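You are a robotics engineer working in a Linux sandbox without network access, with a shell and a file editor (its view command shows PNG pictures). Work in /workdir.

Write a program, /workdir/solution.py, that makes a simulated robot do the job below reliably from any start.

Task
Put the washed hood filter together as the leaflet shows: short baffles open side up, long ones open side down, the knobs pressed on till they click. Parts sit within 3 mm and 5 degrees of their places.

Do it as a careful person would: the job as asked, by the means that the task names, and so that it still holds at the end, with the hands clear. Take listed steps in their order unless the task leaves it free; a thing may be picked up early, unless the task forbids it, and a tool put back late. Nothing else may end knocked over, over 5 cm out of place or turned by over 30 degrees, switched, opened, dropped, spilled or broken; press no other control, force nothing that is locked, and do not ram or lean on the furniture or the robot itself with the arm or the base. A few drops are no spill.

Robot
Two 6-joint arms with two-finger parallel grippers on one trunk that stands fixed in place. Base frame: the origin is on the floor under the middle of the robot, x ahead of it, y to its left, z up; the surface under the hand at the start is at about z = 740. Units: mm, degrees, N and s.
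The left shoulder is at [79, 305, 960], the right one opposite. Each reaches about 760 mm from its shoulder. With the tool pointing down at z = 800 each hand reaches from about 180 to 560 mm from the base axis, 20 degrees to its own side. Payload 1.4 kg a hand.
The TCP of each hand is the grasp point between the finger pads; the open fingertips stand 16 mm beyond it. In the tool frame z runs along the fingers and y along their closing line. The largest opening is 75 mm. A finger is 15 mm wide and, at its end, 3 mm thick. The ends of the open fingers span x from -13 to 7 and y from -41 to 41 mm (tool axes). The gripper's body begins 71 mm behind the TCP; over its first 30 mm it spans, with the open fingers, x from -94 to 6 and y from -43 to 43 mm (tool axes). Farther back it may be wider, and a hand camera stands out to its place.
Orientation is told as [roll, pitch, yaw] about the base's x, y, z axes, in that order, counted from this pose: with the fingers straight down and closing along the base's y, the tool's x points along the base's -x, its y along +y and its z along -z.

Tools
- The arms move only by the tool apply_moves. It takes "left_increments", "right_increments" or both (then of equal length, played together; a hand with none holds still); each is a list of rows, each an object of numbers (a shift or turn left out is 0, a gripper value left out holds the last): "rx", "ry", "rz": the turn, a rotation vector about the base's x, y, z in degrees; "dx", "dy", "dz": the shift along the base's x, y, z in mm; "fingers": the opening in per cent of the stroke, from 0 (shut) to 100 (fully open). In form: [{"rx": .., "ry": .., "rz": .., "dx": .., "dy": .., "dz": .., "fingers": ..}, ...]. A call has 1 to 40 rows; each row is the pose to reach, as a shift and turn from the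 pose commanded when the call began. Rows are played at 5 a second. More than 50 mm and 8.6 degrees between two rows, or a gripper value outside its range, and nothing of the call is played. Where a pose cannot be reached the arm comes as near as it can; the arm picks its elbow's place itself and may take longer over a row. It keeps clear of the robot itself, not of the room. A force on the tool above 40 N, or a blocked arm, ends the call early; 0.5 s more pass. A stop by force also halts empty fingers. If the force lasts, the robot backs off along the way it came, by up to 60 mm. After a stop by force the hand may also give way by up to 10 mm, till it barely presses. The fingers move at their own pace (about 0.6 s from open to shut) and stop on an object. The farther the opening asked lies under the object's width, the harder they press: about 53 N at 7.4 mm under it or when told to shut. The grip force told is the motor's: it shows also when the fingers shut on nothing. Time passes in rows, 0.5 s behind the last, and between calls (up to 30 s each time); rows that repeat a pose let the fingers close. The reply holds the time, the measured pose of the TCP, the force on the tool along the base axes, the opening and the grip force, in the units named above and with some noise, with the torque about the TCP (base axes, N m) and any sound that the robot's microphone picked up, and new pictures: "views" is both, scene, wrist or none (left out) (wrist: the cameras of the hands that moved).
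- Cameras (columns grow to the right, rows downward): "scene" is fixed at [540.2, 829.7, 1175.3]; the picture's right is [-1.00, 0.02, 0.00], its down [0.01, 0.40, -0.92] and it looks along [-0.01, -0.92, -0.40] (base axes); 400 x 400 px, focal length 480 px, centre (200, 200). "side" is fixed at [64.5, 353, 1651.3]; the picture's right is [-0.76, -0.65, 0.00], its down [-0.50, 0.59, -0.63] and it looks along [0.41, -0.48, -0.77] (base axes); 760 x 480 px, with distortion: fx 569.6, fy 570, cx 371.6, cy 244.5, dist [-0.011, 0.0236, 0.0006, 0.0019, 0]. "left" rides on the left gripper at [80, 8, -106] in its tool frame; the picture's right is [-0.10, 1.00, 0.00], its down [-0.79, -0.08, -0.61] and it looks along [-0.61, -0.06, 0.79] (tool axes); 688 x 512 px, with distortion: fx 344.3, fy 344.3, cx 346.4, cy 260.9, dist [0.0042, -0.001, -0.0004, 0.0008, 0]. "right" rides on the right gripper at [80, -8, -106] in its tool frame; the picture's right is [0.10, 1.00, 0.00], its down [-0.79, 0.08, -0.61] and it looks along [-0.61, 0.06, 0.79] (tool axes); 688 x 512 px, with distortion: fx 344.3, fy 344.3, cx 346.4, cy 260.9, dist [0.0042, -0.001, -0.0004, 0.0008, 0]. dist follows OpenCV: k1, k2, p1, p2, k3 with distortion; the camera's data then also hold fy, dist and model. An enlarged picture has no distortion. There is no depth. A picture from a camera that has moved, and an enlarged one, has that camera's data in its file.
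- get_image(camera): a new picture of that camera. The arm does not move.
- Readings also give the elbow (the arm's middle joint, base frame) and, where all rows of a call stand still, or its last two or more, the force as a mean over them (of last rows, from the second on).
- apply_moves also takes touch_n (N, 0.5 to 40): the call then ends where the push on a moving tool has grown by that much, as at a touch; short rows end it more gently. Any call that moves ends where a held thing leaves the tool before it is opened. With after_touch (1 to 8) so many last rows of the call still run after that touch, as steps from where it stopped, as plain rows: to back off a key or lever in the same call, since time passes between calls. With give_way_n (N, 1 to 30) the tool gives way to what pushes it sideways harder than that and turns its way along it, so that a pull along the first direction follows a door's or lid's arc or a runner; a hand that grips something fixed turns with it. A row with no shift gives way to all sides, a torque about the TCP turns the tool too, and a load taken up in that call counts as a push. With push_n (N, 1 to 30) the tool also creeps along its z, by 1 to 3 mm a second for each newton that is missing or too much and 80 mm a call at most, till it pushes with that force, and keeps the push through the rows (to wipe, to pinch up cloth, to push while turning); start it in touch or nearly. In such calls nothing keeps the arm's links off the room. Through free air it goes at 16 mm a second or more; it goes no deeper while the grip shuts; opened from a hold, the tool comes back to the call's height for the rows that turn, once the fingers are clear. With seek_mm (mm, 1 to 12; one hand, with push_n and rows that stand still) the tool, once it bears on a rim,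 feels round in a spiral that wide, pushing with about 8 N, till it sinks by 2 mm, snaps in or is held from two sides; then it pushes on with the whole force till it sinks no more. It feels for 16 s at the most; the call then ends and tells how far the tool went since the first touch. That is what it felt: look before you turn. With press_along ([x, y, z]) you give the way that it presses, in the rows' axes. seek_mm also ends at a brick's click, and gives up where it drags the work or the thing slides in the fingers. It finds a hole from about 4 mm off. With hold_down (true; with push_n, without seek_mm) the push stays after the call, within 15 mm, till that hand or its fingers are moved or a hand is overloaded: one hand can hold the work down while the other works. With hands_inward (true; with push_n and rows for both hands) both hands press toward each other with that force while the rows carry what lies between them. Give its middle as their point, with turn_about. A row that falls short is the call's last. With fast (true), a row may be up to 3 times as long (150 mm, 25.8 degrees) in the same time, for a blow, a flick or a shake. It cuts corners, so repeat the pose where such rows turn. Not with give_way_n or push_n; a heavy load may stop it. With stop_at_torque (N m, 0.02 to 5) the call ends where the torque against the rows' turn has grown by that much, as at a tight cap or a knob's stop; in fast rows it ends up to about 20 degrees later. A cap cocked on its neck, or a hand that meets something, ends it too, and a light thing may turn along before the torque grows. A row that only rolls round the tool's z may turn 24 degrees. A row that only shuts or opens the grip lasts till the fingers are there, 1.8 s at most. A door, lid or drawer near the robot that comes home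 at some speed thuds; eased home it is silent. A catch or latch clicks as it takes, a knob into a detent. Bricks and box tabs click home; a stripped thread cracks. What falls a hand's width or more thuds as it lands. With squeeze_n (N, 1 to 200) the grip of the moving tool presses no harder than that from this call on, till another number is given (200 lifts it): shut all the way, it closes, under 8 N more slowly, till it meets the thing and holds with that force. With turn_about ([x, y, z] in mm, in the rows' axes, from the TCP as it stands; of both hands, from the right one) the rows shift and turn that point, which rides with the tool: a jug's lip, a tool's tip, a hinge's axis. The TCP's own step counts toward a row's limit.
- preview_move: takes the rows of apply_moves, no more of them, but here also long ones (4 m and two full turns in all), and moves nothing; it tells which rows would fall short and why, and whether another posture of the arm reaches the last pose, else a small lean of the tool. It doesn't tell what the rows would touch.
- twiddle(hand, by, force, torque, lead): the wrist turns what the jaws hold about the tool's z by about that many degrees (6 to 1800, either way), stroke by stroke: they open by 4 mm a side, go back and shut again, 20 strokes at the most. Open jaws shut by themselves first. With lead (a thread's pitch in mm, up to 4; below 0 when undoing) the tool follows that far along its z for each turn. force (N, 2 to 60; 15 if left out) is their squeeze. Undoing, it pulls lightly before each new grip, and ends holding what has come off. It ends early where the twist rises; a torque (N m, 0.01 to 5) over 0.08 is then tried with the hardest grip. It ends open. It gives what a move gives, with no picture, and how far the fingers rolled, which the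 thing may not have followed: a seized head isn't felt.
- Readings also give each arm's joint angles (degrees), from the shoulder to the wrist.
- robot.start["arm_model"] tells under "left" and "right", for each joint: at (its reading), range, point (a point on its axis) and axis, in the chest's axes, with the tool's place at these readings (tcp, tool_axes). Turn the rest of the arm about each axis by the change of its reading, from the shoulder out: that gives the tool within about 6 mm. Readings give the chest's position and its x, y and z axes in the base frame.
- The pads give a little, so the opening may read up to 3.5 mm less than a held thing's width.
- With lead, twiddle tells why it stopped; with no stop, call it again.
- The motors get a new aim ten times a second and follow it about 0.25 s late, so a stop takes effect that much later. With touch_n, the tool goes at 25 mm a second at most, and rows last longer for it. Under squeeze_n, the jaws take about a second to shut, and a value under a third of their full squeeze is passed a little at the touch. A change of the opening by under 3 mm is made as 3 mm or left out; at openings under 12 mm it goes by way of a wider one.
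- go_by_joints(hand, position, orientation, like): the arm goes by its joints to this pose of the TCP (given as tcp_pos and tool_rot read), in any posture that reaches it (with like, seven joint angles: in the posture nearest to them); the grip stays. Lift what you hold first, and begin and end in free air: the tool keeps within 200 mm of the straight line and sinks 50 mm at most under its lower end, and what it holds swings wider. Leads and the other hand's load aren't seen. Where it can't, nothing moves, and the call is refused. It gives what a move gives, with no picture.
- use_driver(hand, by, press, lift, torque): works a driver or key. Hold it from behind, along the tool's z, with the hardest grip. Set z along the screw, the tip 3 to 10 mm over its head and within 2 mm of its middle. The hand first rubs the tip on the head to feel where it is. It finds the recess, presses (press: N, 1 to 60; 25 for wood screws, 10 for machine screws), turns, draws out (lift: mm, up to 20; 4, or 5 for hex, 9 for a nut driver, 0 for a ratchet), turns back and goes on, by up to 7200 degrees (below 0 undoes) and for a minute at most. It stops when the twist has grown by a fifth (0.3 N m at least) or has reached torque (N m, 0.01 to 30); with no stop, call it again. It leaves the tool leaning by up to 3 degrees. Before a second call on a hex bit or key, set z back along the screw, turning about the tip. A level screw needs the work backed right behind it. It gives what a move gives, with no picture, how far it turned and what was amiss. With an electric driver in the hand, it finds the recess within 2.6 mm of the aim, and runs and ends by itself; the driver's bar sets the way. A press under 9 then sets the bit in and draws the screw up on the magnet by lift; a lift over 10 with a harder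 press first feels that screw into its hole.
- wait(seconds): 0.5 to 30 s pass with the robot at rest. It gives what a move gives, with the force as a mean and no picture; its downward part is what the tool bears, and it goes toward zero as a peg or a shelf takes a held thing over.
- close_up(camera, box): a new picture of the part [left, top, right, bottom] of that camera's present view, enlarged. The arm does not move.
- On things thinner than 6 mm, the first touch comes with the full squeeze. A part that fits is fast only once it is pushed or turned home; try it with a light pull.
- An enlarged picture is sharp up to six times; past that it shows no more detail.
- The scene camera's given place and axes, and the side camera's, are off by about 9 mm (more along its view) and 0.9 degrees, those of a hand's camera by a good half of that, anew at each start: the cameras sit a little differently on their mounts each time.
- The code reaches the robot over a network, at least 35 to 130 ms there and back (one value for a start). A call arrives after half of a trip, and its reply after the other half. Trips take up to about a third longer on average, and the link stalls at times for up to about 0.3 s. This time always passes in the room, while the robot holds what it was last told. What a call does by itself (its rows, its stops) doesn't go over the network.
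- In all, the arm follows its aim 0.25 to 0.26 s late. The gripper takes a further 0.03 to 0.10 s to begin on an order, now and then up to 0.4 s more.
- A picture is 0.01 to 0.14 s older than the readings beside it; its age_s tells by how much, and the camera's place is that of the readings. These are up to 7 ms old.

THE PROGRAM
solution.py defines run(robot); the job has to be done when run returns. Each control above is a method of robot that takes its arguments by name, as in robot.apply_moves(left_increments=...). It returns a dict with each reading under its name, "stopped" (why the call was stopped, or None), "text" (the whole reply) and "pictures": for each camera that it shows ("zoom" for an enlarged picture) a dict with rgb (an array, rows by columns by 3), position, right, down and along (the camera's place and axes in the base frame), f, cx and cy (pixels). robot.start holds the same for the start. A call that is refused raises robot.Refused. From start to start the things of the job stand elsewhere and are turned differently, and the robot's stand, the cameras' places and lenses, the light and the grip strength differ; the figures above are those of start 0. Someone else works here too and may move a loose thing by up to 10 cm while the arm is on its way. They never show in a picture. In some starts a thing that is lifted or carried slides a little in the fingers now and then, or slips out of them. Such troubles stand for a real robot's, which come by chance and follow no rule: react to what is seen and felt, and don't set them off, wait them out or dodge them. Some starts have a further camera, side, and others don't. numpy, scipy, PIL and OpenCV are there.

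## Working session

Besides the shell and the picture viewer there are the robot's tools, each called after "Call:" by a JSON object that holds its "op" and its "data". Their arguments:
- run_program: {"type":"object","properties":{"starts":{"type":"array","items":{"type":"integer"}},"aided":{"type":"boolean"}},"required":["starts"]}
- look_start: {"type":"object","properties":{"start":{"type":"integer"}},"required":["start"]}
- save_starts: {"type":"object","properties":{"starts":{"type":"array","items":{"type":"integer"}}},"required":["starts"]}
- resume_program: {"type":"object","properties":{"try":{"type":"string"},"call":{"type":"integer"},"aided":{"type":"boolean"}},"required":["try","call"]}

Start 0 reads:
t: 0.0
left_tcp_pos: [309.4, 377.5, 960.8]
left_tool_rot: [0.7, 0.1, 0.2]
left_wrist_force: [-0.2, 0.4, 0.4]
left_moment: [0.04, 0.03, 0.02]
left_width: 75.1
left_gripper_force: 0.1
left_joint angles: [-14.5, 6.8, 0.0, 101.8, 71.3, 90.7, -14.3]
left_elbow: [110.0, 312.8, 1222.1]
right_tcp_pos: [327.3, -284.8, 982.9]
right_tool_rot: [0.3, 0.0, 0.0]
right_wrist_force: [-1.1, 0.5, 0.1]
right_moment: [0.0, 0.01, -0.01]
right_width: 75.1
right_gripper_force: 0.0
right_joint angles: [2.6, 8.6, 0.0, 94.7, 76.7, 89.7, 2.5]
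right_elbow: [118.9, -296.9, 1221.0]
chest position: [0.2, 0.1, 960.2]
chest axes: [[1.0, -0.0004, 0.0], [0.0004, 1.0, 0.0], [0.0, 0.0, 1.0]]
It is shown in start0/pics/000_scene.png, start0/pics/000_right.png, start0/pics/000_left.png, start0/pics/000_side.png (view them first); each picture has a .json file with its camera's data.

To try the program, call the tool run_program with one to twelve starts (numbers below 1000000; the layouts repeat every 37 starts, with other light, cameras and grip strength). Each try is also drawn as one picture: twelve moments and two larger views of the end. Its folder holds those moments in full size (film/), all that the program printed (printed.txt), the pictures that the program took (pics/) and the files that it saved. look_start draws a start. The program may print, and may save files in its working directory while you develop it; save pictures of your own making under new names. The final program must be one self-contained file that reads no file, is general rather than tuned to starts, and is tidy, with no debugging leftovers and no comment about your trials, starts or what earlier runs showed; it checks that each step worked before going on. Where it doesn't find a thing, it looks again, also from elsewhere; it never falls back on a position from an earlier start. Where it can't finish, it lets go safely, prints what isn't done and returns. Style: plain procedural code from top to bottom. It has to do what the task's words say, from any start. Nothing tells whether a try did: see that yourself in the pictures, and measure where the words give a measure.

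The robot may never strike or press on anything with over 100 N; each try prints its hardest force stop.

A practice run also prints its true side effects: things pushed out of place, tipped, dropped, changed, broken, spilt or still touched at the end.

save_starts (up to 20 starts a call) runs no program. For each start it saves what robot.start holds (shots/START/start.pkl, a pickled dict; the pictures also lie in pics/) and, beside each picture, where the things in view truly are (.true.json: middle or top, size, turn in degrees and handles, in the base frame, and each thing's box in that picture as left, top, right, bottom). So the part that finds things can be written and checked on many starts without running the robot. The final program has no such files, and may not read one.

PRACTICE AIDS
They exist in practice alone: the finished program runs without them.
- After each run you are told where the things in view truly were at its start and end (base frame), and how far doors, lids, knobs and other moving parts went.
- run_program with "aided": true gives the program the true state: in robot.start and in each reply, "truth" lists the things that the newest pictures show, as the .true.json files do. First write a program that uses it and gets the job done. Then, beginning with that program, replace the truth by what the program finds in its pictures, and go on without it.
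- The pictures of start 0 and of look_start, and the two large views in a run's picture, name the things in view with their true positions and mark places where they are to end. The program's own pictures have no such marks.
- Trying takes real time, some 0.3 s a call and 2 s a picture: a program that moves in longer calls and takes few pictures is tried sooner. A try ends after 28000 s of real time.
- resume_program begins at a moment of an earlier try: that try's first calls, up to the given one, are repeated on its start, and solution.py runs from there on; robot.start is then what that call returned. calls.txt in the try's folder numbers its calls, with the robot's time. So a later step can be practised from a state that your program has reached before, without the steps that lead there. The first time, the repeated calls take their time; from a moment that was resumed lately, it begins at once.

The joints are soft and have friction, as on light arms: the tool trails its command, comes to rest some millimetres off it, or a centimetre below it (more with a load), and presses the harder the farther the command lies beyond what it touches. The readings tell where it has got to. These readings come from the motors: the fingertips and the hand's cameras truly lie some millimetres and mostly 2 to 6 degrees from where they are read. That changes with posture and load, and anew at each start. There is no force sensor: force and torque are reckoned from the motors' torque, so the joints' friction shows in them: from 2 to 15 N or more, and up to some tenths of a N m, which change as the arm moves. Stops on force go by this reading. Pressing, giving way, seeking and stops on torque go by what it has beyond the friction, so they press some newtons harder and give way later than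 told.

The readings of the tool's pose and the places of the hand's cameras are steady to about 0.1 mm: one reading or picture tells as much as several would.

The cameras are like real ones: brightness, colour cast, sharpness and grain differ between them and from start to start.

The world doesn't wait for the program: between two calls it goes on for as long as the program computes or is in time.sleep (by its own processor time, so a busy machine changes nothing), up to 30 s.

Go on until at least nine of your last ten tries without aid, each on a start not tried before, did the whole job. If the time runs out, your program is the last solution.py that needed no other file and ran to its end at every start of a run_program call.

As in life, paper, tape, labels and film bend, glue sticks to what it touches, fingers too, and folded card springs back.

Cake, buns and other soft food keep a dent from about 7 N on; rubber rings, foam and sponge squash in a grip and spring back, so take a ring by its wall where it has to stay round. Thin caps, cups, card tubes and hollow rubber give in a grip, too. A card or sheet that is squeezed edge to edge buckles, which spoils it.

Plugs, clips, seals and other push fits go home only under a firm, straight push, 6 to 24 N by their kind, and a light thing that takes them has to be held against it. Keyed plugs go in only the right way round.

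```bash
cd /workdir; ls -laR . | head -60; cat start0/pics/*.json; nproc; free -g; python3 -V; python3 -c "import cv2, scipy, numpy; print(cv2.__version__, scipy.__version__, numpy.__version__)"
```

```text
.:
total 16
drwxr-xr-x  4 agent agent 4096 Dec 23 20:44 .
drwxr-xr-x 22 root  root  4096 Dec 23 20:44 ..
drwxr-xr-x  2 agent agent 4096 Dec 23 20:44 pics
drwxr-xr-x  3 agent agent 4096 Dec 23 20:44 start0

./pics:
total 8
drwxr-xr-x 2 agent agent 4096 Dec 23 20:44 .
drwxr-xr-x 4 agent agent 4096 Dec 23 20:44 ..

./start0:
total 12
drwxr-xr-x 3 agent agent 4096 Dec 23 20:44 .
drwxr-xr-x 4 agent agent 4096 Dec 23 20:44 ..
drwxr-xr-x 2 agent agent 4096 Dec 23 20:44 pics

./start0/pics:
total 1724
drwxr-xr-x 2 agent agent   4096 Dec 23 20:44 .
drwxr-xr-x 3 agent agent   4096 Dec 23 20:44 ..
-rw-r--r-- 1 agent agent    275 Jan  1  1970 000_left.json
-rw-r--r-- 1 agent agent 400104 Jan  1  1970 000_left.png
-rw-r--r-- 1 agent agent    274 Jan  1  1970 000_right.json
-rw-r--r-- 1 agent agent 516528 Jan  1  1970 000_right.png
-rw-r--r-- 1 agent agent    194 Jan  1  1970 000_scene.json
-rw-r--r-- 1 agent agent 227105 Jan  1  1970 000_scene.png
-rw-r--r-- 1 agent agent    272 Jan  1  1970 000_side.json
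-rw-r--r-- 1 agent agent 589469 Jan  1  1970 000_side.png
{"position": [231.4, 383.6, 1066.6], "right": [0.0956, 0.9953, 0.0139], "down": [0.7883, -0.0842, 0.6095], "along": [0.6078, -0.0473, -0.7927], "f": 344.3, "cx": 346.4, "cy": 260.9, "fy": 344.3, "dist": [0.0042, -0.001, -0.0004, 0.0008, 0], "model": "radial", "age_s": 0.024}{"position": [246.4, -293.2, 1089.0], "right": [-0.0973, 0.9953, 0.0074], "down": [0.7877, 0.0724, 0.6119], "along": [0.6085, 0.0654, -0.7909], "f": 344.3, "cx": 346.4, "cy": 260.9, "fy": 344.3, "dist": [0.0042, -0.001, -0.0004, 0.0008, 0], "model": "radial", "age_s": 0.05}{"position": [540.2, 829.7, 1175.3], "right": [-0.9999, 0.016, 0.0], "down": [0.0063, 0.3965, -0.918], "along": [-0.0147, -0.9179, -0.3965], "f": 479.7, "cx": 200.0, "cy": 200.0, "age_s": 0.034}{"position": [64.5, 353.0, 1651.3], "right": [-0.7632, -0.6462, 0.0], "down": [-0.5001, 0.5907, -0.6332], "along": [0.4092, -0.4833, -0.774], "f": 569.6, "cx": 371.6, "cy": 244.5, "fy": 570.0, "dist": [-0.011, 0.0236, 0.0006, 0.0019, 0], "model": "radial", "age_s": 0.026}2
               total        used        free      shared  buff/cache   available
Mem:               3           0           3           0           0           3
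Swap:              0           0           0
Python 3.13.15
4.12.0 1.16.1 2.3.5
```

View /workdir/start0/pics/000_scene.png

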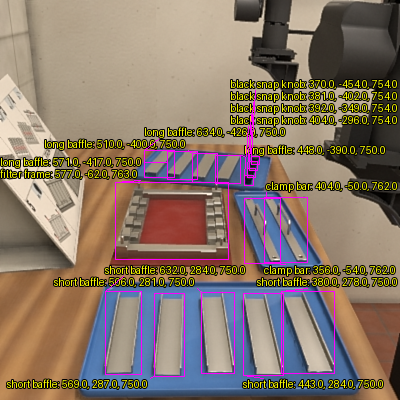

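View /workdir/start0/pics/000_side.png

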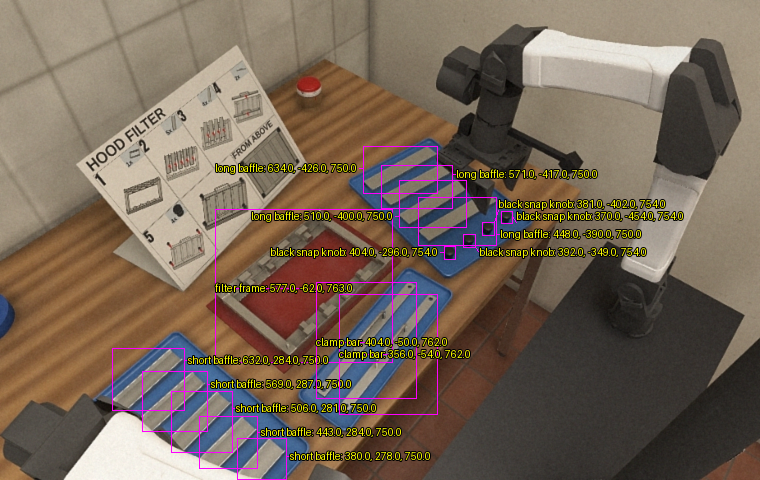

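View /workdir/start0/pics/000_left.png

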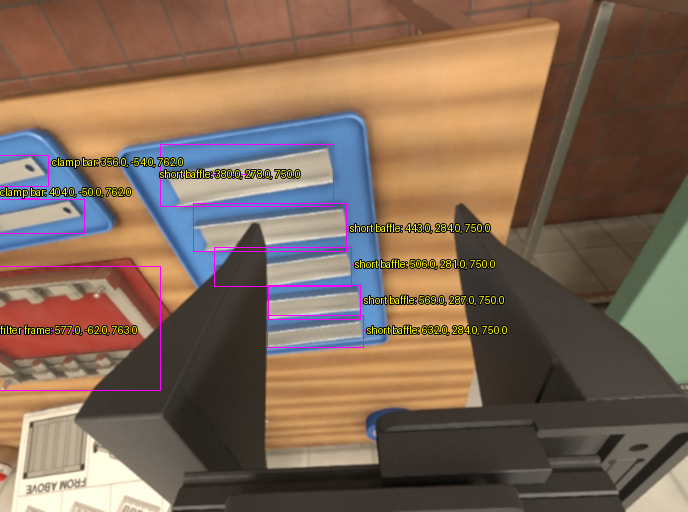

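View /workdir/start0/pics/000_right.png

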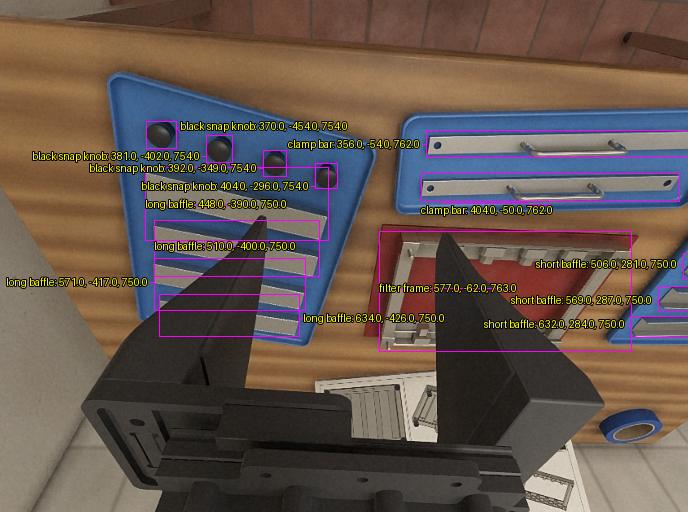

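Call:
{"op": "save_starts", "data": {"starts": [0,1,2,3,4,5,6,7,8,9,10,11,12,13,14,15,16,17,18,19]}}

```text
shots/0: start.pkl, pics/000_scene.true.json, pics/000_right.true.json, pics/000_left.true.json, pics/000_side.true.json
shots/1: start.pkl, pics/000_scene.true.json, pics/000_right.true.json, pics/000_left.true.json, pics/000_side.true.json
shots/2: start.pkl, pics/000_scene.true.json, pics/000_right.true.json, pics/000_left.true.json, pics/000_side.true.json
shots/3: start.pkl, pics/000_scene.true.json, pics/000_right.true.json, pics/000_left.true.json, pics/000_side.true.json
shots/4: start.pkl, pics/000_scene.true.json, pics/000_right.true.json, pics/000_left.true.json, pics/000_side.true.json
shots/5: start.pkl, pics/000_scene.true.json, pics/000_right.true.json, pics/000_left.true.json, pics/000_side.true.json
shots/6: start.pkl, pics/000_scene.true.json, pics/000_right.true.json, pics/000_left.true.json, pics/000_side.true.json
shots/7: start.pkl, pics/000_scene.true.json, pics/000_right.true.json, pics/000_left.true.json, pics/000_side.true.json
shots/8: start.pkl, pics/000_scene.true.json, pics/000_right.true.json, pics/000_left.true.json, pics/000_side.true.json
shots/9: start.pkl, pics/000_scene.true.json, pics/000_right.true.json, pics/000_left.true.json, pics/000_side.true.json
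shots/10: start.pkl, pics/000_scene.true.json, pics/000_right.true.json, pics/000_left.true.json, pics/000_side.true.json
shots/11: start.pkl, pics/000_scene.true.json, pics/000_right.true.json, pics/000_left.true.json, pics/000_side.true.json
shots/12: start.pkl, pics/000_scene.true.json, pics/000_right.true.json, pics/000_left.true.json, pics/000_side.true.json
shots/13: start.pkl, pics/000_scene.true.json, pics/000_right.true.json, pics/000_left.true.json, pics/000_side.true.json
shots/14: start.pkl, pics/000_scene.true.json, pics/000_right.true.json, pics/000_left.true.json, pics/000_side.true.json
shots/15: start.pkl, pics/000_scene.true.json, pics/000_right.true.json, pics/000_left.true.json, pics/000_side.true.json
shots/16: start.pkl, pics/000_scene.true.json, pics/000_right.true.json, pics/000_left.true.json, pics/000_side.true.json
shots/17: start.pkl, pics/000_scene.true.json, pics/000_right.true.json, pics/000_left.true.json, pics/000_side.true.json
shots/18: start.pkl, pics/000_scene.true.json, pics/000_right.true.json, pics/000_left.true.json, pics/000_side.true.json
shots/19: start.pkl, pics/000_scene.true.json, pics/000_right.true.json, pics/000_left.true.json, pics/000_side.true.json
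```

```bash
cd /workdir; ls -la shots/0 shots/0/pics; cat shots/0/pics/000_side.true.json; python3 -c "
import pickle
s=pickle.load(open('shots/0/start.pkl','rb'))
for k,v in s.items():
    if k=='pictures':
        for c,p in v.items(): print(c,{a:(b if a!='rgb' else b.shape) for a,b in p.items()})
    else: print(k,v)
"
```

```text
shots/0:
total 3620
drwxr-xr-x  3 agent agent    4096 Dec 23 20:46 .
drwxr-xr-x 22 agent agent    4096 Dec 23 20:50 ..
drwxr-xr-x  2 agent agent    4096 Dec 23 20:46 pics
-rw-r--r--  1 agent agent 3693240 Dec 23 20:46 start.pkl

shots/0/pics:
total 1756
drwxr-xr-x 2 agent agent   4096 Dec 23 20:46 .
drwxr-xr-x 3 agent agent   4096 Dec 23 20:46 ..
-rw-r--r-- 1 agent agent    275 Jan  1  1970 000_left.json
-rw-r--r-- 1 agent agent 409431 Jan  1  1970 000_left.png
-rw-r--r-- 1 agent agent   2543 Jan  1  1970 000_left.true.json
-rw-r--r-- 1 agent agent    274 Jan  1  1970 000_right.json
-rw-r--r-- 1 agent agent 530348 Jan  1  1970 000_right.png
-rw-r--r-- 1 agent agent   2722 Jan  1  1970 000_right.true.json
-rw-r--r-- 1 agent agent    194 Jan  1  1970 000_scene.json
-rw-r--r-- 1 agent agent 212461 Jan  1  1970 000_scene.png
-rw-r--r-- 1 agent agent   2780 Jan  1  1970 000_scene.true.json
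-rw-r--r-- 1 agent agent    272 Jan  1  1970 000_side.json
-rw-r--r-- 1 agent agent 598491 Jan  1  1970 000_side.png
-rw-r--r-- 1 agent agent   2780 Jan  1  1970 000_side.true.json
{"time_s": 0.0, "things": [{"name": "filter frame", "centre": [577.0, -62.0, 763.0], "size": [284.0, 201.0, 38.0], "yaw": -90.0, "tilt": 0, "foot_top_z": [744.0, 782.0], "box": [215, 209, 392, 362]}, {"name": "short baffle", "centre": [380.0, 278.0, 750.0], "size": [34.0, 160.0, 13.0], "yaw": 2.0, "tilt": 0, "foot_top_z": [744.0, 757.0], "box": [237, 438, 286, 479]}, {"name": "short baffle", "centre": [443.0, 284.0, 750.0], "size": [34.0, 160.0, 13.0], "yaw": 0.0, "tilt": 0, "foot_top_z": [744.0, 757.0], "box": [199, 416, 257, 468]}, {"name": "short baffle", "centre": [506.0, 281.0, 750.0], "size": [34.0, 160.0, 13.0], "yaw": 2.0, "tilt": 0, "foot_top_z": [744.0, 757.0], "box": [171, 391, 232, 452]}, {"name": "short baffle", "centre": [569.0, 287.0, 750.0], "size": [34.0, 160.0, 13.0], "yaw": 0.0, "tilt": 0, "foot_top_z": [744.0, 757.0], "box": [142, 371, 207, 431]}, {"name": "short baffle", "centre": [632.0, 284.0, 750.0], "size": [34.0, 160.0, 13.0], "yaw": 2.0, "tilt": 0, "foot_top_z": [744.0, 757.0], "box": [112, 348, 184, 410]}, {"name": "long baffle", "centre": [448.0, -390.0, 750.0], "size": [34.0, 191.0, 13.0], "yaw": -13.0, "tilt": 0, "foot_top_z": [744.0, 757.0], "box": [418, 197, 496, 245]}, {"name": "long baffle", "centre": [510.0, -400.0, 750.0], "size": [34.0, 191.0, 13.0], "yaw": -11.0, "tilt": 0, "foot_top_z": [744.0, 757.0], "box": [399, 180, 466, 227]}, {"name": "long baffle", "centre": [571.0, -417.0, 750.0], "size": [34.0, 191.0, 13.0], "yaw": -13.0, "tilt": 0, "foot_top_z": [744.0, 757.0], "box": [381, 165, 452, 208]}, {"name": "long baffle", "centre": [634.0, -426.0, 750.0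], "size": [34.0, 191.0, 13.0], "yaw": -11.0, "tilt": 0, "foot_top_z": [744.0, 757.0], "box": [363, 146, 437, 193]}, {"name": "clamp bar", "centre": [356.0, -54.0, 762.0], "size": [282.0, 18.0, 36.0], "yaw": -85.0, "tilt": 0, "foot_top_z": [744.0, 780.0], "box": [339, 294, 437, 414]}, {"name": "clamp bar", "centre": [404.0, -50.0, 762.0], "size": [282.0, 18.0, 36.0], "yaw": -85.0, "tilt": 0, "foot_top_z": [744.0, 780.0], "box": [316, 282, 416, 398]}, {"name": "black snap knob", "centre": [404.0, -296.0, 754.0], "size": [22.0, 22.0, 20.0], "yaw": -102.0, "tilt": 0, "foot_top_z": [744.0, 764.0], "box": [444, 246, 455, 259]}, {"name": "black snap knob", "centre": [392.0, -349.0, 754.0], "size": [22.0, 22.0, 20.0], "yaw": -102.0, "tilt": 0, "foot_top_z": [744.0, 764.0], "box": [463, 234, 475, 247]}, {"name": "black snap knob", "centre": [381.0, -402.0, 754.0], "size": [22.0, 22.0, 20.0], "yaw": -102.0, "tilt": 0, "foot_top_z": [744.0, 764.0], "box": [482, 222, 494, 235]}, {"name": "black snap knob", "centre": [370.0, -454.0, 754.0], "size": [22.0, 22.0, 20.0], "yaw": -102.0, "tilt": 0, "foot_top_z": [744.0, 764.0], "box": [501, 211, 512, 223]}]}stopped None
text t: 0.0
left_tcp_pos: [309.4, 377.5, 960.8]
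left_tool_rot: [0.7, 0.1, 0.2]
left_wrist_force: [-0.2, 0.4, 0.4]
left_moment: [0.04, 0.03, 0.02]
left_width: 75.1
left_gripper_force: 0.1
left_joint angles: [-14.5, 6.8, 0.0, 101.8, 71.3, 90.7, -14.3]
left_elbow: [110.0, 312.8, 1222.1]
right_tcp_pos: [327.3, -284.8, 982.9]
right_tool_rot: [0.3, 0.0, 0.0]
right_wrist_force: [-1.1, 0.5, 0.1]
right_moment: [0.0, 0.01, -0.01]
right_width: 75.1
right_gripper_force: 0.0
right_joint angles: [2.6, 8.6, 0.0, 94.7, 76.7, 89.7, 2.5]
right_elbow: [118.9, -296.9, 1221.0]
chest position: [0.2, 0.1, 960.2]
chest axes: [[1.0, -0.0004, 0.0], [0.0004, 1.0, 0.0], [0.0, 0.0, 1.0]]
t 0.0
left_tcp_pos [309.4, 377.5, 960.8]
left_tool_rot [0.7, 0.1, 0.2]
left_wrist_force [-0.2, 0.4, 0.4]
left_moment [0.04, 0.03, 0.02]
left_width 75.1
left_gripper_force 0.1
left_joint angles [-14.5, 6.8, 0.0, 101.8, 71.3, 90.7, -14.3]
left_elbow [110.0, 312.8, 1222.1]
right_tcp_pos [327.3, -284.8, 982.9]
right_tool_rot [0.3, 0.0, 0.0]
right_wrist_force [-1.1, 0.5, 0.1]
right_moment [0.0, 0.01, -0.01]
right_width 75.1
right_gripper_force 0.0
right_joint angles [2.6, 8.6, 0.0, 94.7, 76.7, 89.7, 2.5]
right_elbow [118.9, -296.9, 1221.0]
chest position [0.2, 0.1, 960.2]
chest axes [[1.0, -0.0004, 0.0], [0.0004, 1.0, 0.0], [0.0, 0.0, 1.0]]
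scene {'position': array([ 540.2,  829.7, 1175.3]), 'right': array([-0.9999,  0.016 ,  0.    ]), 'down': array([ 0.0063,  0.3965, -0.918 ]), 'along': array([-0.0147, -0.9179, -0.3965]), 'f': 479.7, 'cx': 200.0, 'cy': 200.0, 'age_s': 0.034, 'rgb': (400, 400, 3)}
right {'position': array([ 246.4, -293.2, 1089. ]), 'right': array([-0.0973,  0.9953,  0.0074]), 'down': array([0.7877, 0.0724, 0.6119]), 'along': array([ 0.6085,  0.0654, -0.7909]), 'f': 344.3, 'cx': 346.4, 'cy': 260.9, 'fy': 344.3, 'dist': array([ 0.0042, -0.001 , -0.0004,  0.0008,  0.    ]), 'model': 'radial', 'age_s': 0.05, 'rgb': (512, 688, 3)}
left {'position': array([ 231.4,  383.6, 1066.6]), 'right': array([0.0956, 0.9953, 0.0139]), 'down': array([ 0.7883, -0.0842,  0.6095]), 'along': array([ 0.6078, -0.0473, -0.7927]), 'f': 344.3, 'cx': 346.4, 'cy': 260.9, 'fy': 344.3, 'dist': array([ 0.0042, -0.001 , -0.0004,  0.0008,  0.    ]), 'model': 'radial', 'age_s': 0.024, 'rgb': (512, 688, 3)}
side {'position': array([  64.5,  353. , 1651.3]), 'right': array([-0.7632, -0.6462,  0.    ]), 'down': array([-0.5001,  0.5907, -0.6332]), 'along': array([ 0.4092, -0.4833, -0.774 ]), 'f': 569.6, 'cx': 371.6, 'cy': 244.5, 'fy': 570.0, 'dist': array([-0.011 ,  0.0236,  0.0006,  0.0019,  0.    ]), 'model': 'radial', 'age_s': 0.026, 'rgb': (480, 760, 3)}
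arm_model {'left': {'at': [-14.47, 6.81, 0.0, 101.76, 71.31, 90.73, -14.29], 'range': [[-148.0, 173.0], [-88.0, 118.0], [0.0, 0.0], [2.0, 175.0], [-88.0, 88.0], [2.0, 178.0], [-118.0, 118.0]], 'point': [[60.0, 300.0, -40.9], [79.4, 305.0, 0.0], [79.4, 305.0, 0.0], [109.7, 312.8, 262.1], [353.1, 375.6, 241.0], [391.5, 385.5, 167.1], [353.2, 376.1, 131.7]], 'axis': [[0.0, 0.0, -1.0], [-0.2498, 0.9683, 0.0], [0.0, 0.0, 0.0], [-0.2498, 0.9683, 0.0], [-0.2498, 0.9683, 0.0], [0.9683, 0.2498, 0.0021], [0.0012, -0.0129, 0.9999]], 'slides': [False, False, False, False, False, False, False], 'tcp': [309.0, 377.7, 0.7], 'tool_axes': [[-1.0, -0.0031, 0.0011], [-0.0031, 0.9999, 0.0129], [-0.0012, 0.0129, -0.9999]]}, 'right': {'at': [2.6, 8.56, 0.0, 94.72, 76.69, 89.65, 2.54], 'range': [[-148.0, 173.0], [-88.0, 118.0], [0.0, 0.0], [2.0, 175.0], [-88.0, 88.0], [2.0, 178.0], [-118.0, 118.0]], 'point': [[60.0, -300.0, -40.9], [80.0, -299.1, 0.0], [80.0, -299.1, 0.0], [119.2, -297.3, 261.1], [371.2, -285.8, 263.2], [410.7, -284.1, 189.2], [371.3, -285.6, 153.9]], 'axis': [[0.0, 0.0, 1.0], [-0.0454, 0.999, 0.0], [0.0, 0.0, 0.0], [-0.0454, 0.999, 0.0], [-0.0454, 0.999, 0.0], [-0.999, -0.0454, -0.0004], [0.0002, 0.0061, -1.0]], 'slides': [False, False, False, False, False, False, False], 'tcp': [327.3, -284.9, 22.8], 'tool_axes': [[-1.0, -0.0011, -0.0002], [-0.0011, 1.0, 0.0061], [0.0002, 0.0061, -1.0]]}}
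```

```bash
cd /workdir; mkdir -p dev; cat > dev/summ.py <<'E'
import json,glob,pickle,sys,os
for s in sorted(int(x) for x in os.listdir('shots')):
    st=pickle.load(open(f'shots/{s}/start.pkl','rb'))
    th={}
    for f in glob.glob(f'shots/{s}/pics/*.true.json'):
        for t in json.load(open(f))['things']:
            th[(t['name'],tuple(t['centre']))]=t
    print('== start',s,[c for c in ('scene','side','left','right') if c in st], 'L',st['left_tcp_pos'],'R',st['right_tcp_pos'],'chest',st['chest position'], 'scene',st['scene']['position'], st['scene']['rgb'].shape)
    names=sorted(set(k[0] for k in th))
    for n in names:
        l=[t for k,t in th.items() if k[0]==n]
        print('   ',n,l[0]['size'],l[0]['foot_top_z'],[(int(t['centre'][0]),int(t['centre'][1]),int(t['yaw']),t['tilt']) for t in l])
E
python3 dev/summ.py
```

```text
Traceback (most recent call last):
  File "/workdir/dev/summ.py", line 8, in <module>
    print('== start',s,[c for c in ('scene','side','left','right') if c in st], 'L',st['left_tcp_pos'],'R',st['right_tcp_pos'],'chest',st['chest position'], 'scene',st['scene']['position'], st['scene']['rgb'].shape)
                                                                                                                                                                     ~~^^^^^^^^^
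KeyError: 'scene'
```

```bash
cd /workdir; sed -i "s/if c in st\]/if c in st['pictures']]/; s/st\['scene'\]/st['pictures']['scene']/g" dev/summ.py; python3 dev/summ.py
```

```text
== start 0 ['scene', 'side', 'left', 'right'] L [309.4, 377.5, 960.8] R [327.3, -284.8, 982.9] chest [0.2, 0.1, 960.2] scene [ 540.2  829.7 1175.3] (400, 400, 3)
    black snap knob [22.0, 22.0, 20.0] [744.0, 764.0] [(404, -296, -102, 0), (392, -349, -102, 0), (381, -402, -102, 0), (370, -454, -102, 0)]
    clamp bar [282.0, 18.0, 36.0] [744.0, 780.0] [(356, -54, -85, 0), (404, -50, -85, 0)]
    filter frame [284.0, 201.0, 38.0] [744.0, 782.0] [(577, -62, -90, 0)]
    long baffle [34.0, 191.0, 13.0] [744.0, 757.0] [(448, -390, -13, 0), (510, -400, -11, 0), (571, -417, -13, 0), (634, -426, -11, 0)]
    short baffle [34.0, 160.0, 13.0] [744.0, 757.0] [(380, 278, 2, 0), (443, 284, 0, 0), (506, 281, 2, 0), (569, 287, 0, 0), (632, 284, 2, 0)]
== start 1 ['scene', 'side', 'left', 'right'] L [304.0, 384.3, 961.2] R [304.0, -286.5, 962.4] chest [0.1, 0.1, 960.1] scene [-146.2 1486.3 1197.6] (400, 400, 3)
    black snap knob [22.0, 22.0, 20.0] [744.0, 764.0] [(427, -298, -91, 0), (426, -352, -91, 0), (425, -406, -91, 0), (424, -460, -91, 0)]
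    clamp bar [282.0, 18.0, 36.0] [744.0, 780.0] [(405, -47, -92, 0), (453, -49, -92, 0)]
    filter frame [284.0, 201.0, 38.0] [744.0, 782.0] [(614, -60, -90, 0)]
    long baffle [34.0, 191.0, 13.0] [744.0, 757.0] [(488, -382, -2, 0), (551, -379, 0, 0), (614, -384, -2, 0), (677, -381, 0, 0)]
    short baffle [34.0, 160.0, 13.0] [744.0, 757.0] [(424, 283, -2, 0), (487, 283, -4, 0), (550, 275, -2, 0), (613, 276, -4, 0), (675, 268, -2, 0)]
== start 2 ['scene', 'side', 'left', 'right'] L [281.8, 436.0, 1004.8] R [343.3, -193.7, 962.5] chest [0.0, 0.1, 959.9] scene [ 136.   961.9 1154.8] (400, 400, 3)
    black snap knob [22.0, 22.0, 20.0] [744.0, 764.0] [(393, -183, -92, 0), (391, -237, -92, 0), (389, -291, -92, 0), (387, -345, -92, 0)]
    clamp bar [282.0, 18.0, 36.0] [744.0, 780.0] [(308, 133, -89, 0), (356, 134, -89, 0)]
    filter frame [284.0, 201.0, 38.0] [744.0, 782.0] [(538, 91, -91, 0)]
    long baffle [34.0, 191.0, 13.0] [744.0, 757.0] [(453, -269, -3, 0), (516, -267, -1, 0), (579, -274, -3, 0), (642, -272, -1, 0)]
    short baffle [34.0, 160.0, 13.0] [744.0, 757.0] [(341, 449, 4, 0), (403, 456, 2, 0), (466, 454, 4, 0), (529, 461, 2, 0), (592, 460, 4, 0)]
== start 3 ['scene', 'side', 'left', 'right'] L [292.6, 416.7, 961.9] R [310.1, -243.4, 993.4] chest [-0.2, 0.0, 960.0] scene [  31.9 1239.4 1118.3] (400, 400, 3)
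    black snap knob [22.0, 22.0, 20.0] [744.0, 764.0] [(404, -206, -103, 0), (392, -259, -103, 0), (379, -311, -103, 0), (367, -364, -103, 0)]
    clamp bar [282.0, 18.0, 36.0] [744.0, 780.0] [(357, 83, -90, 0), (405, 83, -90, 0)]
    filter frame [284.0, 201.0, 38.0] [744.0, 782.0] [(562, 50, -90, 0)]
    long baffle [34.0, 191.0, 13.0] [744.0, 757.0] [(446, -302, -14, 0), (508, -313, -12, 0), (569, -331, -14, 0), (631, -342, -12, 0)]
    short baffle [34.0, 160.0, 13.0] [744.0, 757.0] [(363, 388, 3, 0), (426, 394, 1, 0), (489, 391, 3, 0), (552, 397, 1, 0), (615, 395, 3, 0)]
== start 4 ['scene', 'side', 'left', 'right'] L [304.8, 380.6, 959.1] R [311.7, -357.1, 999.8] chest [-0.0, -0.2, 960.1] scene [ 753.1  800.  1262.4] (400, 400, 3)
    black snap knob [22.0, 22.0, 20.0] [744.0, 764.0] [(368, -287, -94, 0), (364, -341, -94, 0), (360, -395, -94, 0), (355, -449, -94, 0)]
    clamp bar [282.0, 18.0, 36.0] [744.0, 780.0] [(299, -54, -88, 0), (347, -52, -88, 0)]
    filter frame [284.0, 201.0, 38.0] [744.0, 782.0] [(525, -35, -90, 0)]
    long baffle [34.0, 191.0, 13.0] [744.0, 757.0] [(424, -375, -5, 0), (487, -375, -3, 0), (550, -384, -5, 0), (613, -385, -3, 0)]
    short baffle [34.0, 160.0, 13.0] [744.0, 757.0] [(390, 302, 4, 0), (453, 309, 2, 0), (516, 308, 4, 0), (579, 314, 2, 0), (642, 313, 4, 0)]
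== start 5 ['scene', 'side', 'left', 'right'] L [300.9, 399.4, 958.8] R [347.1, -339.2, 962.5] chest [0.0, 0.0, 959.9] scene [ 658.3  893.3 1241.4] (400, 400, 3)
    black snap knob [22.0, 22.0, 20.0] [744.0, 764.0] [(407, -262, -105, 0), (393, -314, -105, 0), (379, -366, -105, 0), (365, -419, -105, 0)]
    clamp bar [282.0, 18.0, 36.0] [744.0, 780.0] [(364, 35, -84, 0), (412, 40, -84, 0)]
    filter frame [284.0, 201.0, 38.0] [744.0, 782.0] [(598, 8, -89, 0)]
    long baffle [34.0, 191.0, 13.0] [744.0, 757.0] [(446, -359, -16, 0), (508, -371, -14, 0), (568, -391, -16, 0), (630, -403, -14, 0)]
    short baffle [34.0, 160.0, 13.0] [744.0, 757.0] [(445, 352, 1, 0), (508, 357, -1, 0), (571, 353, 1, 0), (634, 358, -1, 0), (697, 354, 1, 0)]
== start 6 ['scene', 'side', 'left', 'right'] L [294.2, 412.6, 960.3] R [320.5, -230.3, 962.5] chest [-0.1, 0.1, 959.9] scene [ 611.7  937.5 1194.9] (400, 400, 3)
    black snap knob [22.0, 22.0, 20.0] [744.0, 764.0] [(311, -221, -93, 0), (308, -275, -93, 0), (306, -329, -93, 0), (303, -383, -93, 0)]
    clamp bar [282.0, 18.0, 36.0] [744.0, 780.0] [(317, 57, -89, 0), (365, 58, -89, 0)]
    filter frame [284.0, 201.0, 38.0] [744.0, 782.0] [(531, 44, -87, 0)]
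    long baffle [34.0, 191.0, 13.0] [744.0, 757.0] [(370, -307, -4, 0), (433, -306, -2, 0), (496, -313, -4, 0), (559, -312, -2, 0)]
    short baffle [34.0, 160.0, 13.0] [744.0, 757.0] [(336, 425, -5, 0), (400, 422, -7, 0), (462, 411, -5, 0), (525, 409, -7, 0), (587, 398, -5, 0)]
== start 7 ['scene', 'side', 'left', 'right'] L [291.7, 416.1, 961.1] R [281.3, -178.7, 1023.3] chest [0.0, 0.2, 960.1] scene [ 895.7  855.2 1214.8] (400, 400, 3)
    black snap knob [22.0, 22.0, 20.0] [744.0, 764.0] [(365, -240, -87, 0), (368, -293, -87, 0), (371, -347, -87, 0), (374, -401, -87, 0)]
    clamp bar [282.0, 18.0, 36.0] [744.0, 780.0] [(350, 39, -88, 0), (398, 41, -88, 0)]
    filter frame [284.0, 201.0, 38.0] [744.0, 782.0] [(592, 51, -101, 0)]
    long baffle [34.0, 191.0, 13.0] [744.0, 757.0] [(433, -319, 2, 0), (495, -311, 4, 0), (558, -312, 2, 0), (621, -304, 4, 0)]
    short baffle [34.0, 160.0, 13.0] [744.0, 757.0] [(386, 398, 6, 0), (448, 407, 4, 0), (511, 409, 6, 0), (574, 418, 4, 0), (637, 420, 6, 0)]
== start 8 ['scene', 'side', 'left', 'right'] L [291.7, 415.5, 986.4] R [301.5, -252.6, 962.6] chest [-0.1, -0.1, 959.9] scene [ 367.7  926.2 1156.3] (400, 400, 3)
    black snap knob [22.0, 22.0, 20.0] [744.0, 764.0] [(381, -216, -96, 0), (375, -270, -96, 0), (369, -323, -96, 0), (363, -377, -96, 0)]
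    clamp bar [282.0, 18.0, 36.0] [744.0, 780.0] [(357, 33, -90, 0), (405, 33, -90, 0)]
    filter frame [284.0, 201.0, 38.0] [744.0, 782.0] [(570, 47, -89, 0)]
    long baffle [34.0, 191.0, 13.0] [744.0, 757.0] [(435, -305, -7, 0), (498, -308, -5, 0), (560, -319, -7, 0), (623, -322, -5, 0)]
    short baffle [34.0, 160.0, 13.0] [744.0, 757.0] [(362, 387, -3, 0), (425, 387, -5, 0), (487, 379, -3, 0), (550, 379, -5, 0), (613, 371, -3, 0)]
== start 9 ['scene', 'side', 'left', 'right'] L [290.6, 423.1, 962.1] R [331.7, -212.8, 962.9] chest [-0.1, -0.1, 960.1] scene [ 495.6  991.  1171.4] (400, 400, 3)
    black snap knob [22.0, 22.0, 20.0] [744.0, 764.0] [(417, -207, -102, 0), (406, -260, -102, 0), (395, -313, -102, 0), (384, -365, -102, 0)]
    clamp bar [282.0, 18.0, 36.0] [744.0, 780.0] [(350, 74, -91, 0), (398, 73, -91, 0)]
    filter frame [284.0, 201.0, 38.0] [744.0, 782.0] [(564, 42, -90, 0)]
    long baffle [34.0, 191.0, 13.0] [744.0, 757.0] [(461, -301, -13, 0), (524, -310, -11, 0), (585, -327, -13, 0), (647, -335, -11, 0)]
    short baffle [34.0, 160.0, 13.0] [744.0, 757.0] [(485, 417, -3, 0), (548, 417, -5, 0), (611, 408, -3, 0), (674, 408, -5, 0), (737, 400, -3, 0)]
== start 10 ['scene', 'side', 'left', 'right'] L [292.8, 416.2, 961.6] R [272.6, -193.0, 1025.1] chest [0.2, -0.2, 959.9] scene [-799.3 1734.6 1659.7] (400, 400, 3)
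    black snap knob [22.0, 22.0, 20.0] [744.0, 764.0] [(316, -213, -89, 0), (317, -267, -89, 0), (318, -321, -89, 0), (319, -375, -89, 0)]
    clamp bar [282.0, 18.0, 36.0] [744.0, 780.0] [(299, 59, -94, 0), (347, 55, -94, 0)]
    filter frame [284.0, 201.0, 38.0] [744.0, 782.0] [(548, 40, -91, 0)]
    long baffle [34.0, 191.0, 13.0] [744.0, 757.0] [(381, -295, 0, 0), (444, -290, 2, 0), (507, -293, 0, 0), (570, -288, 2, 0)]
    short baffle [34.0, 160.0, 13.0] [744.0, 757.0] [(378, 388, 1, 0), (441, 392, -1, 0), (504, 388, 1, 0), (567, 392, -1, 0), (630, 388, 1, 0)]
== start 11 ['scene', 'side', 'left', 'right'] L [288.0, 422.6, 961.7] R [321.4, -228.4, 963.6] chest [0.1, 0.1, 959.9] scene [ 558.7  928.  1171.7] (400, 400, 3)
    black snap knob [22.0, 22.0, 20.0] [744.0, 764.0] [(393, -201, -87, 0), (396, -255, -87, 0), (400, -309, -87, 0), (403, -362, -87, 0)]
    clamp bar [282.0, 18.0, 36.0] [744.0, 780.0] [(340, 47, -89, 0), (388, 48, -89, 0)]
    filter frame [284.0, 201.0, 38.0] [744.0, 782.0] [(604, 31, -86, 0)]
    long baffle [34.0, 191.0, 13.0] [744.0, 757.0] [(461, -280, 2, 0), (524, -272, 4, 0), (587, -272, 2, 0), (649, -264, 4, 0)]
    short baffle [34.0, 160.0, 13.0] [744.0, 757.0] [(370, 383, 0, 0), (433, 386, -2, 0), (496, 380, 0, 0), (559, 383, -2, 0), (622, 377, 0, 0)]
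== start 12 ['scene', 'side', 'left', 'right'] L [276.1, 439.4, 1005.4] R [344.2, -191.8, 962.5] chest [0.1, -0.1, 960.0] scene [  57.1 1298.3 1219.3] (400, 400, 3)
    black snap knob [22.0, 22.0, 20.0] [744.0, 764.0] [(332, -160, -95, 0), (327, -214, -95, 0), (323, -268, -95, 0), (318, -322, -95, 0)]
    clamp bar [282.0, 18.0, 36.0] [744.0, 780.0] [(307, 118, -85, 0), (355, 122, -85, 0)]
    filter frame [284.0, 201.0, 38.0] [744.0, 782.0] [(548, 109, -91, 0)]
    long baffle [34.0, 191.0, 13.0] [744.0, 757.0] [(388, -248, -6, 0), (451, -250, -4, 0), (513, -260, -6, 0), (576, -261, -4, 0)]
    short baffle [34.0, 160.0, 13.0] [744.0, 757.0] [(363, 441, 1, 0), (426, 445, -1, 0), (489, 441, 1, 0), (552, 444, -1, 0), (615, 440, 1, 0)]
== start 13 ['scene', 'side', 'left', 'right'] L [304.4, 388.6, 962.0] R [271.5, -285.7, 962.4] chest [0.0, 0.1, 960.0] scene [ 142.6 -454.3 2146.5] (400, 400, 3)
    black snap knob [22.0, 22.0, 20.0] [744.0, 764.0] [(346, -274, -98, 0), (338, -328, -98, 0), (331, -381, -98, 0), (323, -435, -98, 0)]
    clamp bar [282.0, 18.0, 36.0] [744.0, 780.0] [(307, 10, -91, 0), (355, 9, -91, 0)]
    filter frame [284.0, 201.0, 38.0] [744.0, 782.0] [(526, 11, -86, 0)]
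    long baffle [34.0, 191.0, 13.0] [744.0, 757.0] [(396, -365, -9, 0), (459, -370, -7, 0), (521, -383, -9, 0), (584, -388, -7, 0)]
    short baffle [34.0, 160.0, 13.0] [744.0, 757.0] [(349, 329, 10, 0), (410, 342, 8, 0), (473, 348, 10, 0), (535, 362, 8, 0), (598, 368, 10, 0)]
== start 14 ['scene', 'side', 'left', 'right'] L [279.0, 439.5, 1009.9] R [352.0, -178.2, 962.3] chest [0.1, -0.0, 960.0] scene [-349.6 1531.4 1421.8] (400, 400, 3)
    black snap knob [22.0, 22.0, 20.0] [744.0, 764.0] [(437, -191, -87, 0), (439, -245, -87, 0), (442, -299, -87, 0), (445, -353, -87, 0)]
    clamp bar [282.0, 18.0, 36.0] [744.0, 780.0] [(394, 121, -88, 0), (442, 123, -88, 0)]
    filter frame [284.0, 201.0, 38.0] [744.0, 782.0] [(623, 96, -89, 0)]
    long baffle [34.0, 191.0, 13.0] [744.0, 757.0] [(504, -270, 2, 0), (567, -263, 4, 0), (630, -264, 2, 0), (692, -257, 4, 0)]
    short baffle [34.0, 160.0, 13.0] [744.0, 757.0] [(423, 432, 12, 0), (484, 448, 10, 0), (547, 456, 12, 0), (608, 472, 10, 0), (670, 480, 12, 0)]
== start 15 ['scene', 'side', 'left', 'right'] L [278.2, 436.8, 961.6] R [336.7, -206.0, 963.0] chest [0.0, -0.1, 960.0] scene [ 123.4  997.7 1155.3] (400, 400, 3)
    black snap knob [22.0, 22.0, 20.0] [744.0, 764.0] [(310, -194, -80, 0), (320, -247, -80, 0), (329, -301, -80, 0), (339, -354, -80, 0)]
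    clamp bar [282.0, 18.0, 36.0] [744.0, 780.0] [(297, 115, -90, 0), (345, 115, -90, 0)]
    filter frame [284.0, 201.0, 38.0] [744.0, 782.0] [(524, 114, -88, 0)]
    long baffle [34.0, 191.0, 13.0] [744.0, 757.0] [(387, -265, 9, 0), (448, -250, 11, 0), (511, -242, 9, 0), (572, -227, 11, 0)]
    short baffle [34.0, 160.0, 13.0] [744.0, 757.0] [(335, 435, 5, 0), (397, 443, 3, 0), (461, 443, 5, 0), (523, 451, 3, 0), (586, 452, 5, 0)]
== start 16 ['scene', 'side', 'left', 'right'] L [272.8, 20.4, 963.7] R [284.4, -273.5, 962.3] chest [0.1, -0.1, 960.2] scene [-378.9  855.7 1427.6] (400, 400, 3)
    black snap knob [22.0, 22.0, 20.0] [744.0, 764.0] [(360, -294, -90, 0), (360, -348, -90, 0), (359, -402, -90, 0), (359, -456, -90, 0)]
    clamp bar [282.0, 18.0, 36.0] [744.0, 780.0] [(315, -60, -94, 0), (363, -63, -94, 0)]
    filter frame [284.0, 201.0, 38.0] [744.0, 782.0] [(537, -51, -88, 0)]
    long baffle [34.0, 191.0, 13.0] [744.0, 757.0] [(422, -378, -1, 0), (485, -374, 1, 0), (548, -379, -1, 0), (611, -375, 1, 0)]
    short baffle [34.0, 160.0, 13.0] [744.0, 757.0] [(346, 271, 6, 0), (408, 281, 4, 0), (471, 282, 6, 0), (534, 292, 4, 0), (597, 293, 6, 0)]
== start 17 ['scene', 'side', 'left', 'right'] L [263.9, 461.6, 961.0] R [307.6, -122.1, 987.0] chest [-0.0, 0.0, 960.0] scene [ 511.6 1016.6 1313.5] (400, 400, 3)
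    black snap knob [22.0, 22.0, 20.0] [744.0, 764.0] [(349, -118, -92, 0), (348, -172, -92, 0), (347, -226, -92, 0), (345, -280, -92, 0)]
    clamp bar [282.0, 18.0, 36.0] [744.0, 780.0] [(294, 144, -92, 0), (342, 142, -92, 0)]
    filter frame [284.0, 201.0, 38.0] [744.0, 782.0] [(526, 146, -89, 0)]
    long baffle [34.0, 191.0, 13.0] [744.0, 757.0] [(410, -203, -3, 0), (473, -201, -1, 0), (536, -206, -3, 0), (599, -204, -1, 0)]
    short baffle [34.0, 160.0, 13.0] [744.0, 757.0] [(335, 474, 10, 0), (396, 487, 8, 0), (459, 493, 10, 0), (521, 507, 8, 0), (584, 512, 10, 0)]
== start 18 ['scene', 'side', 'left', 'right'] L [307.7, 128.4, 963.9] R [245.5, -479.9, 997.7] chest [0.1, -0.4, 960.2] scene [  25.6  897.9 1129.9] (400, 400, 3)
    black snap knob [22.0, 22.0, 20.0] [744.0, 764.0] [(405, -148, -94, 0), (402, -202, -94, 0), (398, -256, -94, 0), (395, -310, -94, 0)]
    clamp bar [282.0, 18.0, 36.0] [744.0, 780.0] [(343, 92, -92, 0), (391, 90, -92, 0)]
    filter frame [284.0, 201.0, 38.0] [744.0, 782.0] [(587, 82, -104, 0)]
    long baffle [34.0, 191.0, 13.0] [744.0, 757.0] [(463, -235, -5, 0), (526, -235, -3, 0), (589, -244, -5, 0), (652, -244, -3, 0)]
    short baffle [34.0, 160.0, 13.0] [744.0, 757.0] [(361, 430, 4, 0), (423, 438, 2, 0), (486, 437, 4, 0), (549, 445, 2, 0), (612, 445, 4, 0)]
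== start 19 ['scene', 'side', 'left', 'right'] L [300.6, 395.0, 959.9] R [305.3, -249.9, 1015.0] chest [-0.2, 0.1, 960.1] scene [-469.2  932.7 1243.4] (400, 400, 3)
    black snap knob [22.0, 22.0, 20.0] [744.0, 764.0] [(386, -275, -96, 0), (380, -329, -96, 0), (374, -383, -96, 0), (369, -436, -96, 0)]
    clamp bar [282.0, 18.0, 36.0] [744.0, 780.0] [(352, 4, -89, 0), (400, 5, -89, 0)]
    filter frame [284.0, 201.0, 38.0] [744.0, 782.0] [(562, 0, -90, 0)]
    long baffle [34.0, 191.0, 13.0] [744.0, 757.0] [(440, -364, -7, 0), (503, -367, -5, 0), (565, -378, -7, 0), (628, -380, -5, 0)]
    short baffle [34.0, 160.0, 13.0] [744.0, 757.0] [(440, 368, -3, 0), (503, 368, -5, 0), (565, 359, -3, 0), (628, 358, -5, 0), (691, 350, -3, 0)]
```

```bash
cd /workdir; cat > solution.py <<'E'
import numpy as np, pickle
def run(robot):
    print([k for k in robot.start], dir(robot))
    r=robot.close_up(camera='side', box=[70,40,310,300]); print(r['text'])
    r=robot.close_up(camera='side', box=[80,130,200,250])
    r=robot.close_up(camera='side', box=[160,50,280,170])
    r=robot.close_up(camera='side', box=[130,180,250,300])
    r=robot.close_up(camera='side', box=[190,110,310,230])
    r=robot.close_up(camera='side', box=[205,205,400,370])
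    r=robot.close_up(camera='scene', box=[105,170,240,270])
    print({k:(v if k!='rgb' else v.shape) for k,v in r['pictures']['zoom'].items()})
    r=robot.close_up(camera='right', box=[370,220,640,370])
    print({k:(v if k!='rgb' else v.shape) for k,v in r['pictures']['zoom'].items()})
    r=robot.close_up(camera='right', box=[400,110,688,230])
    r=robot.close_up(camera='right', box=[130,100,350,240])
    print(robot.start.get('truth'))
E
```

```text
(no output)
```

Call:
{"op": "run_program", "data": {"starts": [0], "aided": true}}

```text
start 0: the program ran to its end; ended at 1 s after 10 calls; force stops 0; side effects: none; picture: runs/002_start0/film.png
truly, at the start (base frame, mm): filter frame middle [577.0, -62.0, 763.0], turned -90.0 degrees; short baffle middle [380.0, 278.0, 750.0], turned 2.0 degrees; short baffle middle [443.0, 284.0, 750.0], turned 0.0 degrees; short baffle middle [506.0, 281.0, 750.0], turned 2.0 degrees; short baffle middle [569.0, 287.0, 750.0], turned 0.0 degrees; short baffle middle [632.0, 284.0, 750.0], turned 2.0 degrees; long baffle middle [448.0, -390.0, 750.0], turned -13.0 degrees; long baffle middle [510.0, -400.0, 750.0], turned -11.0 degrees; long baffle middle [571.0, -417.0, 750.0], turned -13.0 degrees; long baffle middle [634.0, -426.0, 750.0], turned -11.0 degrees; clamp bar middle [356.0, -54.0, 762.0], turned -85.0 degrees; clamp bar middle [404.0, -50.0, 762.0], turned -85.0 degrees; black snap knob middle [404.0, -296.0, 754.0], turned -102.0 degrees; black snap knob middle [392.0, -349.0, 754.0], turned -102.0 degrees; black snap knob middle [381.0, -402.0, 754.0], turned -102.0 degrees; black snap knob middle [370.0, -454.0, 754.0], turned -102.0 degrees
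truly, at the end (base frame, mm): filter frame middle [577.0, -62.0, 763.0], turned -90.0 degrees; short baffle middle [380.0, 278.0, 750.0], turned 2.0 degrees; short baffle middle [443.0, 284.0, 750.0], turned 0.0 degrees; short baffle middle [506.0, 281.0, 750.0], turned 2.0 degrees; short baffle middle [569.0, 287.0, 750.0], turned 0.0 degrees; short baffle middle [632.0, 284.0, 750.0], turned 2.0 degrees; long baffle middle [448.0, -390.0, 750.0], turned -13.0 degrees; long baffle middle [510.0, -400.0, 750.0], turned -11.0 degrees; long baffle middle [571.0, -417.0, 750.0], turned -13.0 degrees; long baffle middle [634.0, -426.0, 750.0], turned -11.0 degrees; clamp bar middle [356.0, -54.0, 762.0], turned -85.0 degrees; clamp bar middle [404.0, -50.0, 762.0], turned -85.0 degrees; black snap knob middle [404.0, -296.0, 754.0], turned -102.0 degrees; black snap knob middle [392.0, -349.0, 754.0], turned -102.0 degrees; black snap knob middle [381.0, -402.0, 754.0], turned -102.0 degrees; black snap knob middle [370.0, -454.0, 754.0], turned -102.0 degrees
), 'right': array([-0.0971,  0.9953,  0.0076]), 'down': array([0.7877, 0.0722, 0.6119]), 'along': array([ 0.6085,  0.0654, -0.7909]), 'f': 881.5, 'cx': -60.5, 'cy': 167.4, 'age_s': 0.024, 'rgb': (510, 688, 3)}
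[{'name': 'filter frame', 'centre': [577.0, -62.0, 763.0], 'size': [284.0, 201.0, 38.0], 'yaw': -90.0, 'tilt': 0, 'foot_top_z': [744.0, 782.0]}, {'name': 'short baffle', 'centre': [380.0, 278.0, 750.0], 'size': [34.0, 160.0, 13.0], 'yaw': 2.0, 'tilt': 0, 'foot_top_z': [744.0, 757.0]}, {'name': 'short baffle', 'centre': [443.0, 284.0, 750.0], 'size': [34.0, 160.0, 13.0], 'yaw': 0.0, 'tilt': 0, 'foot_top_z': [744.0, 757.0]}, {'name': 'short baffle', 'centre': [506.0, 281.0, 750.0], 'size': [34.0, 160.0, 13.0], 'yaw': 2.0, 'tilt': 0, 'foot_top_z': [744.0, 757.0]}, {'name': 'short baffle', 'centre': [569.0, 287.0, 750.0], 'size': [34.0, 160.0, 13.0], 'yaw': 0.0, 'tilt': 0, 'foot_top_z': [744.0, 757.0]}, {'name': 'short baffle', 'centre': [632.0, 284.0, 750.0], 'size': [34.0, 160.0, 13.0], 'yaw': 2.0, 'tilt': 0, 'foot_top_z': [744.0, 757.0]}, {'name': 'long baffle', 'centre': [448.0, -390.0, 750.0], 'size': [34.0, 191.0, 13.0], 'yaw': -13.0, 'tilt': 0, 'foot_top_z': [744.0, 757.0]}, {'name': 'long baffle', 'centre': [510.0, -400.0, 750.0], 'size': [34.0, 191.0, 13.0], 'yaw': -11.0, 'tilt': 0, 'foot_top_z': [744.0, 757.0]}, {'name': 'long baffle', 'centre': [571.0, -417.0, 750.0], 'size': [34.0, 191.0, 13.0], 'yaw': -13.0, 'tilt': 0, 'foot_top_z': [744.0, 757.0]}, {'name': 'long baffle', 'centre': [634.0, -426.0, 750.0], 'size': [34.0, 191.0, 13.0], 'yaw': -11.0, 'tilt': 0, 'foot_top_z': [744.0, 757.0]}, {'name': 'clamp bar', 'centre': [356.0, -54.0, 762.0], 'size': [282.0, 18.0, 36.0], 'yaw': -85.0, 'tilt': 0, 'foot_top_z': [744.0, 780.0]}, {'name': 'clamp bar', 'centre': [404.0, -50.0, 762.0], 'size': [282.0, 18.0, 36.0], 'yaw': -85.0, 'tilt': 0, 'foot_top_z': [744.0, 780.0]}, {'name': 'black snap knob', 'centre': [404.0, -296.0, 754.0], 'size': [22.0, 22.0, 20.0], 'yaw': -102.0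, 'tilt': 0, 'foot_top_z': [744.0, 764.0]}, {'name': 'black snap knob', 'centre': [392.0, -349.0, 754.0], 'size': [22.0, 22.0, 20.0], 'yaw': -102.0, 'tilt': 0, 'foot_top_z': [744.0, 764.0]}, {'name': 'black snap knob', 'centre': [381.0, -402.0, 754.0], 'size': [22.0, 22.0, 20.0], 'yaw': -102.0, 'tilt': 0, 'foot_top_z': [744.0, 764.0]}, {'name': 'black snap knob', 'centre': [370.0, -454.0, 754.0], 'size': [22.0, 22.0, 20.0], 'yaw': -102.0, 'tilt': 0, 'foot_top_z': [744.0, 764.0]}]
```

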